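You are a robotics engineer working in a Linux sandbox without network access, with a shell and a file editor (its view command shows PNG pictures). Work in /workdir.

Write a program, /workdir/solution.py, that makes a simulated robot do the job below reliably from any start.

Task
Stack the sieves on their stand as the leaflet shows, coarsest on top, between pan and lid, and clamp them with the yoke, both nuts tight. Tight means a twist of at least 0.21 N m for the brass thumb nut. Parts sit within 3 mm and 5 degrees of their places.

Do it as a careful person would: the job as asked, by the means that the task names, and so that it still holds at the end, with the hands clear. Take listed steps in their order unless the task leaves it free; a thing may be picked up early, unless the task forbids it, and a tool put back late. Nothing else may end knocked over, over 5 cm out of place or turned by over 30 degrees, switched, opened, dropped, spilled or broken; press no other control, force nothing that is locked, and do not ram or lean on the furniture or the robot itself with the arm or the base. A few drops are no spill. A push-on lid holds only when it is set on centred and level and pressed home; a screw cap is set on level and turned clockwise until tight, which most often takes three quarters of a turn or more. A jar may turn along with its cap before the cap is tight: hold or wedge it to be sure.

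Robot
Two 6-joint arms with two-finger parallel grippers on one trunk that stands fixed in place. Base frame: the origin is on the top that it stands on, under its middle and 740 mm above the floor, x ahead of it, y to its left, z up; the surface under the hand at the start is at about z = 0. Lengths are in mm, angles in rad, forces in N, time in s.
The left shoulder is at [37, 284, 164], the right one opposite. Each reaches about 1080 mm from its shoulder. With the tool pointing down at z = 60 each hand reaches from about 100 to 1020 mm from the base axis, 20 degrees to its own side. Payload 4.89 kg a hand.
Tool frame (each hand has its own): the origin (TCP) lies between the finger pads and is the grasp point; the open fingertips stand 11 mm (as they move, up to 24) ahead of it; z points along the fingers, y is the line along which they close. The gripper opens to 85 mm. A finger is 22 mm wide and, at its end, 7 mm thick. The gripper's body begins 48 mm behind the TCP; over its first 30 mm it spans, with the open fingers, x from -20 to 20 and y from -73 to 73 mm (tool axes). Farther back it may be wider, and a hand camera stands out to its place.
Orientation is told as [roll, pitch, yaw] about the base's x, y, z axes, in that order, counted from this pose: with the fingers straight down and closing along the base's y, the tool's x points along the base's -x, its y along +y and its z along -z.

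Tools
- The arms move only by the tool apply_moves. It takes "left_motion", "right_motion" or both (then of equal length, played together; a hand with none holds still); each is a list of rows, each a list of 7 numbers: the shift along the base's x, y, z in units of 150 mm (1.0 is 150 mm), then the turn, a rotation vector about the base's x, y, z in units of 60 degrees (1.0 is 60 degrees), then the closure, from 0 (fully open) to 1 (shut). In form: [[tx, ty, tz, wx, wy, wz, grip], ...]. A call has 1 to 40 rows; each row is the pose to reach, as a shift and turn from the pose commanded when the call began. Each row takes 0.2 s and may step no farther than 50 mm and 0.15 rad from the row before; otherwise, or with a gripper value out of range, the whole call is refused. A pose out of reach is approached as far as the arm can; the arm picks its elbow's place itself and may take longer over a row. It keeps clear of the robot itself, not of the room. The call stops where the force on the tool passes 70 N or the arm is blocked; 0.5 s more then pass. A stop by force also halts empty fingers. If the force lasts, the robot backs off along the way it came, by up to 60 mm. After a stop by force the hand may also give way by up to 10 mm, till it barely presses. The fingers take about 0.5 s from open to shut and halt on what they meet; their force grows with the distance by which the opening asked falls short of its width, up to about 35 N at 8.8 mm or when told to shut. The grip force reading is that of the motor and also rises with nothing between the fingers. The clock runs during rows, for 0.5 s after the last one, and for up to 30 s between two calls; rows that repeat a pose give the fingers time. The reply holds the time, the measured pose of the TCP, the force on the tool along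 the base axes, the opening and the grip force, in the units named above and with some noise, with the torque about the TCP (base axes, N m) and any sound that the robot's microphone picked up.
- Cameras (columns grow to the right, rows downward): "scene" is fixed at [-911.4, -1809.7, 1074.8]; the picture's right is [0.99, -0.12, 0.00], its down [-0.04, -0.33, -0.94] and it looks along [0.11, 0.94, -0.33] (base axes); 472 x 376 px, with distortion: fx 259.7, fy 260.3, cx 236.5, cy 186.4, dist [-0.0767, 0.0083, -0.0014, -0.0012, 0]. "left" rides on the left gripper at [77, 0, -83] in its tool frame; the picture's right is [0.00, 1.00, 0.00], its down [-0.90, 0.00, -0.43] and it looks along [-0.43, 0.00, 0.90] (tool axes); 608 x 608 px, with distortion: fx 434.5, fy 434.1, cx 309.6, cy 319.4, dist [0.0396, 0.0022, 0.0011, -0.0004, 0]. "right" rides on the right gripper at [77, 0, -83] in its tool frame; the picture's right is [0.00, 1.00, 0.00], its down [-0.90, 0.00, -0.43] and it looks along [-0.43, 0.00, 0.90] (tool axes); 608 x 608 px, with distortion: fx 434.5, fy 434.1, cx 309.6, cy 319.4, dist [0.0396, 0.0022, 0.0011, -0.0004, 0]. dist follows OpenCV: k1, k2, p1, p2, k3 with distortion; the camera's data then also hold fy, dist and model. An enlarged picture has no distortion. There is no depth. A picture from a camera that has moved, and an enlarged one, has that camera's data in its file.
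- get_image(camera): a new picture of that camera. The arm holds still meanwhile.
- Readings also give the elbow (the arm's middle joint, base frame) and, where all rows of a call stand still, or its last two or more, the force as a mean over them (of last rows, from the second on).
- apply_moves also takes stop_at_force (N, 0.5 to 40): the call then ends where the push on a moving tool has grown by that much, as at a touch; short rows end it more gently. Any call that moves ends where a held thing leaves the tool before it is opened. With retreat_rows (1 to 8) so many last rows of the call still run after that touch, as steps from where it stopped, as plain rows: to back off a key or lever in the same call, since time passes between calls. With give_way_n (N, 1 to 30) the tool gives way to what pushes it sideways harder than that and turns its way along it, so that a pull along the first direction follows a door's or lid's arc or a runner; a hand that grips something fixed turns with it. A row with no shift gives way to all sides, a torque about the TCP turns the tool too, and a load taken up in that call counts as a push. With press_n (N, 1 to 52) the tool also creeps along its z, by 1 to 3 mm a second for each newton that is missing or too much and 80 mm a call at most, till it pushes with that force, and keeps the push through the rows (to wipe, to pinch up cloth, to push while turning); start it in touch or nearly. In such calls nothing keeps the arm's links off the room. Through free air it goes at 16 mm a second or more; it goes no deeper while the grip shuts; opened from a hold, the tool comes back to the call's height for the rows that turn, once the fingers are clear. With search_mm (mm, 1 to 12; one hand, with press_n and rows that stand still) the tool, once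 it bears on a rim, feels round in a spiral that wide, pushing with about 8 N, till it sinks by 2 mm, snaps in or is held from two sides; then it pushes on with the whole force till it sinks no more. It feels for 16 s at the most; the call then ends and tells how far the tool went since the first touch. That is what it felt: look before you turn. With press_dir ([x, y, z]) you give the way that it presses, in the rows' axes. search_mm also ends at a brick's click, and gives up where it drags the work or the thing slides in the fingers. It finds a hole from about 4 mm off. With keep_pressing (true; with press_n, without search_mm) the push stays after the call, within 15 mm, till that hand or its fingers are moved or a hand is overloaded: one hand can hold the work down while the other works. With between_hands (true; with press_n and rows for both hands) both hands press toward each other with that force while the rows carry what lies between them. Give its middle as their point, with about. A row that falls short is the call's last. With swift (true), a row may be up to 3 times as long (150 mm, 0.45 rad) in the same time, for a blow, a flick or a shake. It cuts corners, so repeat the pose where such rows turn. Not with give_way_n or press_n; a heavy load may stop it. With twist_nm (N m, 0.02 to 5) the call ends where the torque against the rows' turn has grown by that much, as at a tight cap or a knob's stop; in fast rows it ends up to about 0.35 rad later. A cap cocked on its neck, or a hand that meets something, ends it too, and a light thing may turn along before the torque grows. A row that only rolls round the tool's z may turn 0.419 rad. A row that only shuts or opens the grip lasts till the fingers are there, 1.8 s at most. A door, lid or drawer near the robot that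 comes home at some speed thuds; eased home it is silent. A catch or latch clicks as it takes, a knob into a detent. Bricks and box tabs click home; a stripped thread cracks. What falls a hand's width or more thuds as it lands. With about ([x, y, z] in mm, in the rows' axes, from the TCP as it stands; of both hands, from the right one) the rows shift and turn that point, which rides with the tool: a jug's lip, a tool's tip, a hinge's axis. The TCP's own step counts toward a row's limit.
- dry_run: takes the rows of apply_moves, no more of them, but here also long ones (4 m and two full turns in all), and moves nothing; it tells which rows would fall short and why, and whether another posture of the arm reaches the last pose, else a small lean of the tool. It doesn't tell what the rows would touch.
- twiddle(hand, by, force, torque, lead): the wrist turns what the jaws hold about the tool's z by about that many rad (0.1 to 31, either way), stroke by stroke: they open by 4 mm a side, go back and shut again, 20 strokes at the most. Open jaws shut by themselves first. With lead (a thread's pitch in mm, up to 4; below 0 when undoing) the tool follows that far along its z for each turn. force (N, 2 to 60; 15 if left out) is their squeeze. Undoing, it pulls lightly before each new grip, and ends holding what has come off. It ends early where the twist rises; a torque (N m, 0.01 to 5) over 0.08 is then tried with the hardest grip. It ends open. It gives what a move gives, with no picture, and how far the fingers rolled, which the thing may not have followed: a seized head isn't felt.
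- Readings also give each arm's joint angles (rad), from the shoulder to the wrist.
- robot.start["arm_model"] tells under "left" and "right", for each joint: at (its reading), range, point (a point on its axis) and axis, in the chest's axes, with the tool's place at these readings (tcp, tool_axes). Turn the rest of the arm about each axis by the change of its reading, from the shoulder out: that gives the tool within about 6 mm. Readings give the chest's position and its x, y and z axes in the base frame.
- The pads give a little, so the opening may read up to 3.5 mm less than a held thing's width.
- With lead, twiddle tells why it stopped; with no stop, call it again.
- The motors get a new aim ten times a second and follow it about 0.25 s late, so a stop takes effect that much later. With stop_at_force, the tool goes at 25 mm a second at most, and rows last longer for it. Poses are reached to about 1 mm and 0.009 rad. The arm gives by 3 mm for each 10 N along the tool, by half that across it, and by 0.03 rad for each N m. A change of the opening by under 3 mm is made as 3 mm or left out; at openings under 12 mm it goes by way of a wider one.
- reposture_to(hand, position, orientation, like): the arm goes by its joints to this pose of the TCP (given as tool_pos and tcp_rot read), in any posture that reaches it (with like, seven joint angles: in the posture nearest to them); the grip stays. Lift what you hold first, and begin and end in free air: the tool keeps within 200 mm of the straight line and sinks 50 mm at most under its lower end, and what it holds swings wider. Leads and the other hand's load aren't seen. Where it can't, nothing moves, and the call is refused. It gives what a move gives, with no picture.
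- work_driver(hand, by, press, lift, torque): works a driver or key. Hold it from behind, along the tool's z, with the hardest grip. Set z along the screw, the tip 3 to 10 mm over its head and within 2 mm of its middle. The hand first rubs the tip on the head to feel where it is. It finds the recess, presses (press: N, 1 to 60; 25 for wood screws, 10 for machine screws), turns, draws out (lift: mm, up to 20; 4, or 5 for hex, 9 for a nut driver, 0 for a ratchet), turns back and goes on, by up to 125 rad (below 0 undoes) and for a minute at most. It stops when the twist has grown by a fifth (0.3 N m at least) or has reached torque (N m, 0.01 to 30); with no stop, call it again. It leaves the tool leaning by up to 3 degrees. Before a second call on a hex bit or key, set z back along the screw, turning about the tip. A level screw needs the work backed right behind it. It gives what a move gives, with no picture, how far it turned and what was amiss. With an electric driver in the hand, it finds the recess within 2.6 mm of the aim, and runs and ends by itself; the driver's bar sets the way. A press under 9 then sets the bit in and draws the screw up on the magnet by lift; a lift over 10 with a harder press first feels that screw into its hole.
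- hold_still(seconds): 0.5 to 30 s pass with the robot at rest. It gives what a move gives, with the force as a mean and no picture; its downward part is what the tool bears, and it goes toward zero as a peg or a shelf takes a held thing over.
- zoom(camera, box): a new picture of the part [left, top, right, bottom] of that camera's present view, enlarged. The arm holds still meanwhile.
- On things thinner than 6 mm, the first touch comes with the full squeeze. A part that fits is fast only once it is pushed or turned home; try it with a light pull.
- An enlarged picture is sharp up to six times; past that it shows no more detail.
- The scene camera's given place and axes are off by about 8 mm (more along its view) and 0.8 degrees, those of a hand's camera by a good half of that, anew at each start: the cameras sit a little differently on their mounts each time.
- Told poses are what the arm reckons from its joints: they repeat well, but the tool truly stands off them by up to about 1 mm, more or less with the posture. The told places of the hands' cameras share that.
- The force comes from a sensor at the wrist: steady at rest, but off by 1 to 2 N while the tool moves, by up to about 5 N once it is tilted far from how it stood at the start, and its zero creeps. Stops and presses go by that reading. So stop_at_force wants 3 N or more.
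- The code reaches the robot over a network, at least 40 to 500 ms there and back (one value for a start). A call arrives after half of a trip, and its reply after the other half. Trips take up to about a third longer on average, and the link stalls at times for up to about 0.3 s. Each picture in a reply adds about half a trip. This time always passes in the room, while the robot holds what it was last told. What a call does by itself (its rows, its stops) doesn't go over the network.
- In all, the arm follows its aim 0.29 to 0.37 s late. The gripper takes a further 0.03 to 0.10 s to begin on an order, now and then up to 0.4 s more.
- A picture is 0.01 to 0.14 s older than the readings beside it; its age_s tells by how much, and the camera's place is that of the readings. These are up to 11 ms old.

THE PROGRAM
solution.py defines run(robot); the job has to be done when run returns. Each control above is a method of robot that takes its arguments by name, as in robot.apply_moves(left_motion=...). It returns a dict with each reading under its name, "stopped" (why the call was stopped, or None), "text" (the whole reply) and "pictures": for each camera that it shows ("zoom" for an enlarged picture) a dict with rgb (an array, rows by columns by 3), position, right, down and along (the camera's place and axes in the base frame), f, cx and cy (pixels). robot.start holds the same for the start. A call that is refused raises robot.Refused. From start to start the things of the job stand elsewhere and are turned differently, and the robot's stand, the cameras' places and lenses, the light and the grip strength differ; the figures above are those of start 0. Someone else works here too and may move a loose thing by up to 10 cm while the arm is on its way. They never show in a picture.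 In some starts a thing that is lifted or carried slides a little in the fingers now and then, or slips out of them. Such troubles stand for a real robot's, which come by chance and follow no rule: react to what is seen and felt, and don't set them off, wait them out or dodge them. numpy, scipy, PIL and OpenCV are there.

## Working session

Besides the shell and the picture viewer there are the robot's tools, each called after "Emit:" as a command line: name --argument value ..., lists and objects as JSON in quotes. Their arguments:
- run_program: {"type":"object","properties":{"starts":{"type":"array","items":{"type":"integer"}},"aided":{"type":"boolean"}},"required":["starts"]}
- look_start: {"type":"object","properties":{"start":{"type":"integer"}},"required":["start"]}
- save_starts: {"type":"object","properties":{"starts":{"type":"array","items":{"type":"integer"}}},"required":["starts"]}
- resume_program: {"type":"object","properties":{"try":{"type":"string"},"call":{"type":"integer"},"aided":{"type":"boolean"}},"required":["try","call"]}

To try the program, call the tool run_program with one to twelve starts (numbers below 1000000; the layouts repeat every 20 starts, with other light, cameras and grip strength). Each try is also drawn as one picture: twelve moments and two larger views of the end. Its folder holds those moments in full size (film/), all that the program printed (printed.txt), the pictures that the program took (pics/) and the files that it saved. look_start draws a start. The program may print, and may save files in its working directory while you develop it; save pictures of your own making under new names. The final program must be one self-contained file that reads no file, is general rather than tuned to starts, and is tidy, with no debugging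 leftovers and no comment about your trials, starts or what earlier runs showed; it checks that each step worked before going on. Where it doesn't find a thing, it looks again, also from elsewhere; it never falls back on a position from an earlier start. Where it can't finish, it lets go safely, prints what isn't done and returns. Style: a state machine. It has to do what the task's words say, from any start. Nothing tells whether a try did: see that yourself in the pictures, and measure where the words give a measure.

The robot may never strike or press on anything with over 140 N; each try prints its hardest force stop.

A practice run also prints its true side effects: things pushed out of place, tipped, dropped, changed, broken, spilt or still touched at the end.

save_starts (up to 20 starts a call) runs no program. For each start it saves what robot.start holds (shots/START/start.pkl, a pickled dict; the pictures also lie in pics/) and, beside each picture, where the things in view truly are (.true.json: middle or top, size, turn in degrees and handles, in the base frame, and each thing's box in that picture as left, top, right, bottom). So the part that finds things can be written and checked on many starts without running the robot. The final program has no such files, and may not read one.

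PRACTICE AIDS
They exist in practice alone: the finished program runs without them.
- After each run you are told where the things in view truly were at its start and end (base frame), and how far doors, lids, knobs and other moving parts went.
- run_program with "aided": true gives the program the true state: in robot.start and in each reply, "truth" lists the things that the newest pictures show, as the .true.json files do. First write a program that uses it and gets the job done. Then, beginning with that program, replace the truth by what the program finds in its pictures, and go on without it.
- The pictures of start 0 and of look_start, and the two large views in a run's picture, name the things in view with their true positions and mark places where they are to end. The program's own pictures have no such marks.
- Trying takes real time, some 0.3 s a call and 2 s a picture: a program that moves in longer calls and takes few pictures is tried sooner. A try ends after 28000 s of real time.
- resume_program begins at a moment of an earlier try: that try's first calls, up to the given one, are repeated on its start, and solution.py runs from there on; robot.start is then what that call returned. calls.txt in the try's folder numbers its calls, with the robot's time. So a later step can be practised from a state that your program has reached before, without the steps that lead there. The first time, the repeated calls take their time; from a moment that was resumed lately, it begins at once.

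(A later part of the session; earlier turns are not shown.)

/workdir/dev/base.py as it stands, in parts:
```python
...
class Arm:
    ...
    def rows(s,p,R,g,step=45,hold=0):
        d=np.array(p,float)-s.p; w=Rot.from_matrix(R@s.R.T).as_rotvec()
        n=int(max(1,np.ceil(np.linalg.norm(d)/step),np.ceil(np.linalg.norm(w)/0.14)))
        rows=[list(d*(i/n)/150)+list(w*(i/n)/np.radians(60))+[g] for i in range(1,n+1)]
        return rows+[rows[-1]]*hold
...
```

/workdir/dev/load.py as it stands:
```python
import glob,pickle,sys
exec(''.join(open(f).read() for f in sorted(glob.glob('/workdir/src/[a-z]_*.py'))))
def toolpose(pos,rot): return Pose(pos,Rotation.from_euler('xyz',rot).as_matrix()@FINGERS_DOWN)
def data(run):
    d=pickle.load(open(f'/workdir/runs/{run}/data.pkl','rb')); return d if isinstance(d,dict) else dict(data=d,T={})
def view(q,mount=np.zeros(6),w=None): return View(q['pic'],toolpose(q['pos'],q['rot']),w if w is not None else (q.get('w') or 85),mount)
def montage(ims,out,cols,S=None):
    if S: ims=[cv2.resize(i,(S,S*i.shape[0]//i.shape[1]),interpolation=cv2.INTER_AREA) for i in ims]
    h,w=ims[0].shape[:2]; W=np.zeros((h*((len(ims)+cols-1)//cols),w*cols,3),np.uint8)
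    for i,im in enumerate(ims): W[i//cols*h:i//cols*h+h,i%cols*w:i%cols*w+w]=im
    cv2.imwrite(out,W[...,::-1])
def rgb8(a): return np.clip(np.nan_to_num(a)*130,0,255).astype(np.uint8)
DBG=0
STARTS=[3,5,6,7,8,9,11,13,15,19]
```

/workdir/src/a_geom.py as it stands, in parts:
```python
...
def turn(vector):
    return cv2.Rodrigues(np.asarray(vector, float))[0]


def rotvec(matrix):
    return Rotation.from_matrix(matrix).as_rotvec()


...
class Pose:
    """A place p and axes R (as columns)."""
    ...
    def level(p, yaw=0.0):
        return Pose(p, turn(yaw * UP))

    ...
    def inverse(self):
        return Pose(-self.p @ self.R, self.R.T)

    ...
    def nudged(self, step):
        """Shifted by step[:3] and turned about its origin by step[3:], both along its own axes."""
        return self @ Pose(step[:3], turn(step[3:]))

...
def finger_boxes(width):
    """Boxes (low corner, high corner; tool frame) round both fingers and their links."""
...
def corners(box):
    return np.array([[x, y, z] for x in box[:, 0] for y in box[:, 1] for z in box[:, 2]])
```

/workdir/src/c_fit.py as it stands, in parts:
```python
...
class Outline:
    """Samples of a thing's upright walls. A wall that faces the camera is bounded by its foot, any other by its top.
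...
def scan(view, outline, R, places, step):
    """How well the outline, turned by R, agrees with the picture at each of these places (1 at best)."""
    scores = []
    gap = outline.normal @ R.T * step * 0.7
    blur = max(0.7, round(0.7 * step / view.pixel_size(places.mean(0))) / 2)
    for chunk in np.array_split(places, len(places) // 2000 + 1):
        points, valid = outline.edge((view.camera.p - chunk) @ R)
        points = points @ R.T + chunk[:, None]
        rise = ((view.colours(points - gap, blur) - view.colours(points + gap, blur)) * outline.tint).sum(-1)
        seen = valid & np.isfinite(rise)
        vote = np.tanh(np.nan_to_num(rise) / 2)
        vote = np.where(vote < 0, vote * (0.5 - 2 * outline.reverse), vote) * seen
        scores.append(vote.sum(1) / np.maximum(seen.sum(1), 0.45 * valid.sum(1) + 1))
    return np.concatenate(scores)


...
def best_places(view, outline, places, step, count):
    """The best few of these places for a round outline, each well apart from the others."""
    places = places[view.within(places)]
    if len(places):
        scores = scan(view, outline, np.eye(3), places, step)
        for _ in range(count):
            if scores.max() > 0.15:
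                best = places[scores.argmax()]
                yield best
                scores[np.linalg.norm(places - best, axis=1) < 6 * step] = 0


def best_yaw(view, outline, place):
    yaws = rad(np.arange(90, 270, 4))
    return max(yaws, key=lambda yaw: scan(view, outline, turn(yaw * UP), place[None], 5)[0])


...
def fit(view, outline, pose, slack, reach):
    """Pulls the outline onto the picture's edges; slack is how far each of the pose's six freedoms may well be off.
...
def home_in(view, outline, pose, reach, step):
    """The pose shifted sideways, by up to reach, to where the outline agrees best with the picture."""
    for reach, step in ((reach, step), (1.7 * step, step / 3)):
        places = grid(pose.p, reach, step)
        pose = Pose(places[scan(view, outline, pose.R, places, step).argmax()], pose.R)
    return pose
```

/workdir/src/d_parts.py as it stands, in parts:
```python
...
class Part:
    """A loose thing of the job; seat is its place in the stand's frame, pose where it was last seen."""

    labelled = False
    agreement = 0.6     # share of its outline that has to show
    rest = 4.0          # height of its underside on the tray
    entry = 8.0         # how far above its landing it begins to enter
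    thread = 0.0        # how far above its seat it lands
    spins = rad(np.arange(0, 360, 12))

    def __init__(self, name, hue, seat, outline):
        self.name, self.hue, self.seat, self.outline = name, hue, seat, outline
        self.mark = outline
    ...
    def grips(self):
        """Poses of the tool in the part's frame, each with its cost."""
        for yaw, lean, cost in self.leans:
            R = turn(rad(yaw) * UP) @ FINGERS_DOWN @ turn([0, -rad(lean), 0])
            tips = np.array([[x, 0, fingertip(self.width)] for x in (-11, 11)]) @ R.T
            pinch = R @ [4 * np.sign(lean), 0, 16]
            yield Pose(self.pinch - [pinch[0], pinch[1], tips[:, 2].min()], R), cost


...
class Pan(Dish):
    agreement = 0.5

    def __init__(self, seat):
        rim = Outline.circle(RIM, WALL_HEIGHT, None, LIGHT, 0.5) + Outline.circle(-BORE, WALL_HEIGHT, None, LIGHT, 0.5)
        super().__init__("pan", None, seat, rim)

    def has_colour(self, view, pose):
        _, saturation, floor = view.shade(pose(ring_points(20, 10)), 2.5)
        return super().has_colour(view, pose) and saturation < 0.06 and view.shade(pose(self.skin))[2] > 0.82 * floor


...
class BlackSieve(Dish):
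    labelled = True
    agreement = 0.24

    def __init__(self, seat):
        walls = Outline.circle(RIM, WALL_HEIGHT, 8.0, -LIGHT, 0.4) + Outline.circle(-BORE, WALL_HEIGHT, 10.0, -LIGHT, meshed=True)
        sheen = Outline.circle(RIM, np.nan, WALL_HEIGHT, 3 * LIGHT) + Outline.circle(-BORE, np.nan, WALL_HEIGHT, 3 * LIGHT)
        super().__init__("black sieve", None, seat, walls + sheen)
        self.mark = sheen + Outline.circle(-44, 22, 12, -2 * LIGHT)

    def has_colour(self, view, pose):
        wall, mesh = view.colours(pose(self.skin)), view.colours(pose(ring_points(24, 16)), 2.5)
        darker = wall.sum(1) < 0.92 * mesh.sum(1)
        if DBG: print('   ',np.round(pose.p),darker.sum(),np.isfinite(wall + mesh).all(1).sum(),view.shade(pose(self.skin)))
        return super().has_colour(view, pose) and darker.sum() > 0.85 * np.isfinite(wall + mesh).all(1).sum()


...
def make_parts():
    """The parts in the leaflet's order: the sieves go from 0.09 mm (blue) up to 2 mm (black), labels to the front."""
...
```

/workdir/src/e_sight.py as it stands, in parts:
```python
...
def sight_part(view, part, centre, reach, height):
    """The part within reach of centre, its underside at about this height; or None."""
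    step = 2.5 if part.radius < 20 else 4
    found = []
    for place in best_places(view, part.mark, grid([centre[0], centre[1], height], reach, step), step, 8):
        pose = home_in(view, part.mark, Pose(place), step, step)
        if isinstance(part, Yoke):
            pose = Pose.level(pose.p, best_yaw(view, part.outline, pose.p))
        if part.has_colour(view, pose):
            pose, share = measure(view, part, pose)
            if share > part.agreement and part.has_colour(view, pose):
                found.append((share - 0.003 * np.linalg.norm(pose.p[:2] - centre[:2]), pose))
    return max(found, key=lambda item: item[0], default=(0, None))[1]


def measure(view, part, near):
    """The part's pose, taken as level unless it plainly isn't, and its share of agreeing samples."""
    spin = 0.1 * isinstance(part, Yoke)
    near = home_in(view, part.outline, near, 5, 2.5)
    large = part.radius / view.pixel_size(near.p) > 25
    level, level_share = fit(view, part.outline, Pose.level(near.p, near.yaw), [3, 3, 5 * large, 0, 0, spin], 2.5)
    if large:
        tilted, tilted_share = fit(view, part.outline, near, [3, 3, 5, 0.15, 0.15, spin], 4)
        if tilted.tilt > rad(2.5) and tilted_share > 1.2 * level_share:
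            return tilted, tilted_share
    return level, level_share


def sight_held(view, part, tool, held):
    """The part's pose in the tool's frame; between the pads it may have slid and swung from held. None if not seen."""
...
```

```bash
cd /workdir && cat > src/b_view.py <<'E'


# ---------------------------------------------------------------- pictures

class View:
    """One picture of a hand camera: undistorted, white-balanced, and with the camera's mount error allowed for."""

    def __init__(self, picture, tool, width, mount):
        self.focal = picture["f"]
        self.lens = np.array([[self.focal, 0, picture["cx"]], [0, picture.get("fy", self.focal), picture["cy"]], [0, 0, 1]])
        rgb = picture["rgb"].astype(np.float32) + 1
        light = rgb.mean(2, keepdims=True)
        self.image = rgb / (np.median((rgb / light)[::4, ::4].reshape(-1, 3), 0) * np.median(light))
        self.clear = np.zeros(rgb.shape[:2], np.uint8)
        self.clear[4:-4, 4:-4] = 1
        if "dist" in picture:
            maps = cv2.initUndistortRectifyMap(self.lens, np.array(picture["dist"], float), None, self.lens,
                                               self.clear.shape[::-1], cv2.CV_32FC1)
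            self.image = cv2.remap(self.image, *maps, cv2.INTER_CUBIC, borderMode=cv2.BORDER_REPLICATE)
            self.clear &= cv2.remap(self.clear, *maps, cv2.INTER_NEAREST)
        u, _, vt = np.linalg.svd(np.array([picture["right"], picture["down"], picture["along"]], float).T)
        self.told = Pose(picture["position"], u @ vt)
        self.camera = self.told.nudged(mount)
        self.blurred = {}
        for box in finger_boxes(width):
            self.hide(tool(corners(box)))

    def project(self, points):
        matrix = self.camera.R @ self.lens.T
        rays = points.reshape(-1, 3) @ matrix - self.camera.p @ matrix
        return (rays[:, :2] / np.maximum(rays[:, 2:], 5.0)).reshape(points.shape[:-1] + (2,))

    def within(self, points):
        """Which of these points fall inside the picture."""
        pixels = self.project(points)
        return ((pixels > 0) & (pixels < self.clear.shape[::-1])).all(-1)

    def hide(self, points):
        """Leaves what lies behind the convex hull of these points out of all measurements."""
        hull = cv2.convexHull(np.clip(self.project(points), -20000, 20000).astype(np.int32))
        cv2.fillConvexPoly(self.clear, hull, 0)
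        cv2.polylines(self.clear, [hull], True, 0, 8)
        self.blurred = {}

    def colours(self, points, blur=0.7):
        """The colours at these points (grey of middle brightness is 1, 1, 1); NaN where they can't be seen."""
        if blur not in self.blurred:
            self.blurred[blur] = cv2.GaussianBlur(self.image, (0, 0), blur)
            self.blurred[blur][self.clear == 0] = np.nan
        count = points.size // 3
        pixels = np.zeros((count // 1024 + 1, 1024, 2), np.float32)
        pixels.reshape(-1, 2)[:count] = self.project(points.reshape(-1, 3))
        values = cv2.remap(self.blurred[blur], pixels, None, cv2.INTER_LINEAR, borderMode=cv2.BORDER_REPLICATE)
        return values.reshape(-1, 3)[:count].reshape(points.shape)

    def shade(self, points, blur=0.7):
        """Hue (degrees), saturation and brightness of what is seen at these points; NaN if most are hidden."""
        colours = self.colours(points, blur)
        colours = colours[np.isfinite(colours[:, 0])]
        if len(colours) < len(points) / 3:
            return np.nan, np.nan, np.nan
        colour = np.median(colours, 0)
        across = colour @ np.exp(1j * rad([0, 120, 240])) / 1.5
        return np.degrees(np.angle(across)), abs(across) / colour.mean(), colour.mean()

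    def pixel_size(self, point):
        return np.linalg.norm(point - self.camera.p) / self.focal
E
python3 - <<'E'
s=open('/workdir/src/c_fit.py').read()
s=s.replace("scores = scan(view, outline, np.eye(3), places, step)","scores = scan(view, Outline(outline.rows[::3]), np.eye(3), places, step)")
s=s.replace("rise = ((view.colours(points - gap, blur) - view.colours(points + gap, blur)) * outline.tint).sum(-1)","rise = np.einsum(\"pnc,nc->pn\", view.colours(points - gap, blur) - view.colours(points + gap, blur), outline.tint)")
s=s.replace("len(places) // 2000","len(places) // 500").replace("points = points @ R.T + chunk[:, None]","points = (points.reshape(-1, 3) @ R.T).reshape(points.shape) + chunk[:, None]")
open('/workdir/src/c_fit.py','w').write(s)
s=open('/workdir/src/e_sight.py').read()
s=s.replace("""        pose = home_in(view, part.mark, Pose(place), step, step)
        if isinstance(part, Yoke):
            pose = Pose.level(pose.p, best_yaw(view, part.outline, pose.p))
""","""        pose = Pose.level(place, best_yaw(view, part.outline, place) if isinstance(part, Yoke) else 0.0)
        pose = home_in(view, part.outline, pose, 3 * step, 2.5)
""").replace("    near = home_in(view, part.outline, near, 5, 2.5)\n","")
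open('/workdir/src/e_sight.py','w').write(s)
s=open('/workdir/src/d_parts.py').read()
s=s.replace("""        if DBG: print('   ',np.round(pose.p),darker.sum(),np.isfinite(wall + mesh).all(1).sum(),view.shade(pose(self.skin)))
""","").replace("darker.sum() > 0.85","darker.sum() > 0.75").replace("agreement = 0.6 ","agreement = 0.5 ").replace("    agreement = 0.5\n\n    def __init__(self, seat):\n        rim","    def __init__(self, seat):\n        rim").replace("agreement = 0.24","agreement = 0.3")
open('/workdir/src/d_parts.py','w').write(s)
E
export OMP_NUM_THREADS=1; python3 dev/t9.py
cat > dev/t11.py <<'E'
exec(open('/workdir/dev/load.py').read())
parts=make_parts(); e=np.load('dev/e0r.npy')
for run,idx,k,w in [('005_start0',[1,2,3,6],0,4),('005_start0',[11,12,13,16],2,4),('006_start0',[0],1,4),('006_start0',[2],3,4),('006_start0',[4],4,4),('006_start0',[6],5,4),('006_start0',[9,10],6,18),('009_start0',[1,2,3,6],7,36),('010_start0',[1,2,3,4,7],8,28),('011_start0',[1,2],8,28)]:
    P=parts[k]
    for i in idx:
        q=data(run)['data'][i]; v=view(q,e*(q['hand']=='right'),w); tool=toolpose(q['pos'],q['rot'])
        G=list(P.grips()); g=G[2][0] if k==7 else G[0][0] if (k>5 or q['hand']=='left') else G[2][0]
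        h=sight_held(v,P,tool,g.inverse())
        if h is None: print(P.name,i,None); continue
        print(P.name,i,'grip',np.round(g.p,1),'d',np.round(h.p-g.inverse().p,1),np.round(np.degrees(rotvec(h.R@g.R)),1),round(fit(v,P.outline,tool@h,[.1,.1,.1,0,0,0],1)[1],2))
E
python3 dev/t11.py
```

```text
3 ['stand 7/-0.1', 'stand 3/-0.5', 'gre 0', 'blu 0', 'yel 0', 'red 0', 'bla 0'] 12
5 ['stand 8/0.1', 'stand 1/0.0', 'gre -1', 'blu 0', 'yel 0', 'red 0', 'bla 0'] 12
6 ['stand 11/-0.1', 'stand 7/-0.5', 'gre 0', 'blu 0', 'yel 0', 'red 0', 'bla 0'] 11
7 ['stand 10/0.2', 'lid 216.8769978133169 0.0', 'stand 7/0.2', 'black sieve 545.096347759307 0.10044196354418188', 'gre 0', 'blu 0', 'yel 0', 'red 0', 'bla 0'] 12
8 ['stand 10/-0.2', 'stand 3/0.3', 'gre 0', 'blu 0', 'yel 0', 'red 0', 'bla 0'] 9
9 ['stand 8/-0.4', 'stand 11/0.0', 'black sieve 542.1186023101245 0.08592572482438433', 'gre 0', 'blu -1', 'yel 0', 'red None', 'bla 0'] 9
11 ['stand 8/-0.0', 'stand 3/-0.2', 'black sieve 564.3145091686705 0.0', 'gre 0', 'blu -1', 'yel -1', 'red 0', 'bla -1'] 9
13 ['stand 11/-0.1', 'black sieve 10.215862632660215 0.0', 'stand 2/0.1', 'gre 0', 'blu 0', 'yel 0', 'red 0', 'bla 0'] 9
15 ['stand 6/-0.3', 'gre 0'] 3
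19 ['stand 7/-0.7', 'stand 7/-0.4', 'gre 0', 'blu 0', 'yel 0', 'red 0', 'bla 0'] 8
pan 1 grip [51.3  0.  41.2] d [-0.   0.4  0.5] [-0.  0. -0.] 0.69
pan 2 grip [51.3  0.  41.2] d [0.1 0.6 1. ] [-0.  0. -0.] 0.67
pan 3 grip [51.3  0.  41.2] d [-0.6 -0.5  3.6] [-0.  0. -0.] 0.65
pan 6 grip [51.3  0.  41.2] d [-0.1 -0.2  2.5] [-0.  0. -0.] 0.64
green sieve 11 grip [51.3  0.  41.2] d [0.7 0.7 1.7] [-0.  0.  0.] 0.72
green sieve 12 grip [51.3  0.  41.2] d [0.7 0.6 1.5] [-0.  0.  0.] 0.74
green sieve 13 grip [51.3  0.  41.2] d [0.6 0.4 1.9] [ 0. -0.  0.] 0.65
green sieve 16 grip [51.3  0.  41.2] d [0.9 0.5 2.1] [ 0. -0.  0.] 0.67
blue sieve 0 grip [51.3  0.  41.2] d [0.5 4.  0.3] [ 0. -0.  0.] 0.82
yellow sieve 2 grip [51.3  0.  41.2] d [ 0.1  3.9 -0. ] [ 0. -0. -0.] 0.95
red sieve 4 grip [51.3  0.  41.2] d [ 0.7  3.8 -0.5] [ 0. -0.  0.] 0.72
black sieve 6 grip [51.3  0.  41.2] d [ 0.   0.5 -0.8] [0. 0. 0.] 0.3
lid 9 grip [ 0.   0.  39.7] d [ 1.   0.3 -1.5] [0. 0. 0.] 0.77
lid 10 grip [ 0.   0.  39.7] d [ 0.5  0.3 -1. ] [0. 0. 0.] 0.9
yoke 1 grip [-3.1  0.  26.7] d [-16.8   0.2  11.1] [  2.8 -33.9  -1. ] 0.38
yoke 2 grip [-3.1  0.  26.7] d [-18.8   0.8  13. ] [  1.5 -36.8  -0.5] 0.34
yoke 3 grip [-3.1  0.  26.7] d [-17.3  -0.   11.1] [  2.8 -34.6  -0.9] 0.36
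yoke 6 None
first nut 1 grip [ 0.   0.  31.3] d [ 2.1 -0.  -5.2] [ 0.6  2.4 -0. ] 0.95
first nut 2 grip [ 0.   0.  31.3] d [ 1.5 -0.3 -4.7] [0. 0. 0.] 0.86
first nut 3 grip [ 0.   0.  31.3] d [ 1.6  0.1 -4. ] [ 1.2  2.7 -0. ] 0.66
first nut 4 grip [ 0.   0.  31.3] d [ 0.2  0.1 -3.2] [0. 0. 0.] 0.46
first nut 7 grip [ 0.   0.  31.3] d [ 1.9 -0.  -4.3] [-0.2  2.4 -0. ] 0.82
first nut 1 grip [ 0.   0.  31.3] d [ 2.2  0.2 -4.4] [-0.1  2.   0. ] 0.61
first nut 2 grip [ 0.   0.  31.3] d [ 2.1 -0.1 -4.6] [-0.2  2.4  0. ] 0.86
```

```bash
cd /workdir && python3 - <<'E'
s=open('/workdir/src/d_parts.py').read()
s=s.replace("turn([0, -rad(lean), 0])","turn([0, rad(lean), 0])").replace("[4 * np.sign(lean), 0, 16]","[-lean / 10, 0, 17]")
open('/workdir/src/d_parts.py','w').write(s)
E
cat > dev/t10.py <<'E'
exec(open('/workdir/dev/load.py').read())
CAL=pickle.load(open('dev/cal.pkl','rb')); parts=make_parts()
for s,tag,hand,k in [(7,'survey','right',5),(9,'survey','right',5),(11,'survey','right',5),(13,'survey','left',5),(7,'survey','left',6),(7,'survey','right',6)]:
    D=data(f'013_start{s}'); q=[q for q in D['data'] if q['tag']==tag and q['hand']==hand][0]; v=view(q,CAL[s,hand][0]); P=parts[k]
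    po=sight_part(v,P,*WORK_AREA,4); n=min(D['T'].values(),key=lambda t:np.linalg.norm(po.p[:2]-t['centre'][:2]))
    print(s,P.name,np.round(po.p),measure(v,P,po)[1],n['name'],n['centre'],np.round(v.shade(po(P.skin)),2))
E
python3 dev/t10.py; python3 dev/t11.py | grep yoke
```

```text
7 black sieve [ 322. -192.    4.] 0.44651162790697674 receiver pan [326.0, -192.0, 22.0] [1.685e+01 1.000e-02 9.700e-01]
9 black sieve [ 324. -235.    5.] 0.3472222222222222 receiver pan [327.0, -234.0, 22.0] [-1.54  0.01  1.07]
11 black sieve [ 326. -247.    2.] 0.5302325581395348 receiver pan [327.0, -247.0, 22.0] [1.63 0.01 1.19]
13 black sieve [243. 353.   6.] 0.3333333333333333 black sieve [247.0, 344.0, 22.0] [5.182e+01 1.000e-02 5.900e-01]
7 lid [ 615. -164.    4.] 0.5102040816326531 sieve stack leaflet [659.0, -27.0, 133.0] [5.613e+01 2.000e-02 8.500e-01]
7 lid [ 464. -322.    5.] 1.0 sieve lid [466.0, -322.0, 23.0] [18.39  0.02  1.34]
yoke 1 grip [ 4.9  0.  26.7] d [0.5 0.7 0.2] [ 0.1 -0.  -0.2] 0.99
yoke 2 grip [ 4.9  0.  26.7] d [0.5 0.9 0.5] [ 0.1 -0.  -0.2] 1.0
yoke 3 grip [ 4.9  0.  26.7] d [0.1 0.5 0.7] [ 0.1  0.  -0.2] 0.99
yoke 6 grip [ 4.9  0.  26.7] d [0.3 0.7 0.5] [ 0.1 -0.  -0.2] 0.76
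```

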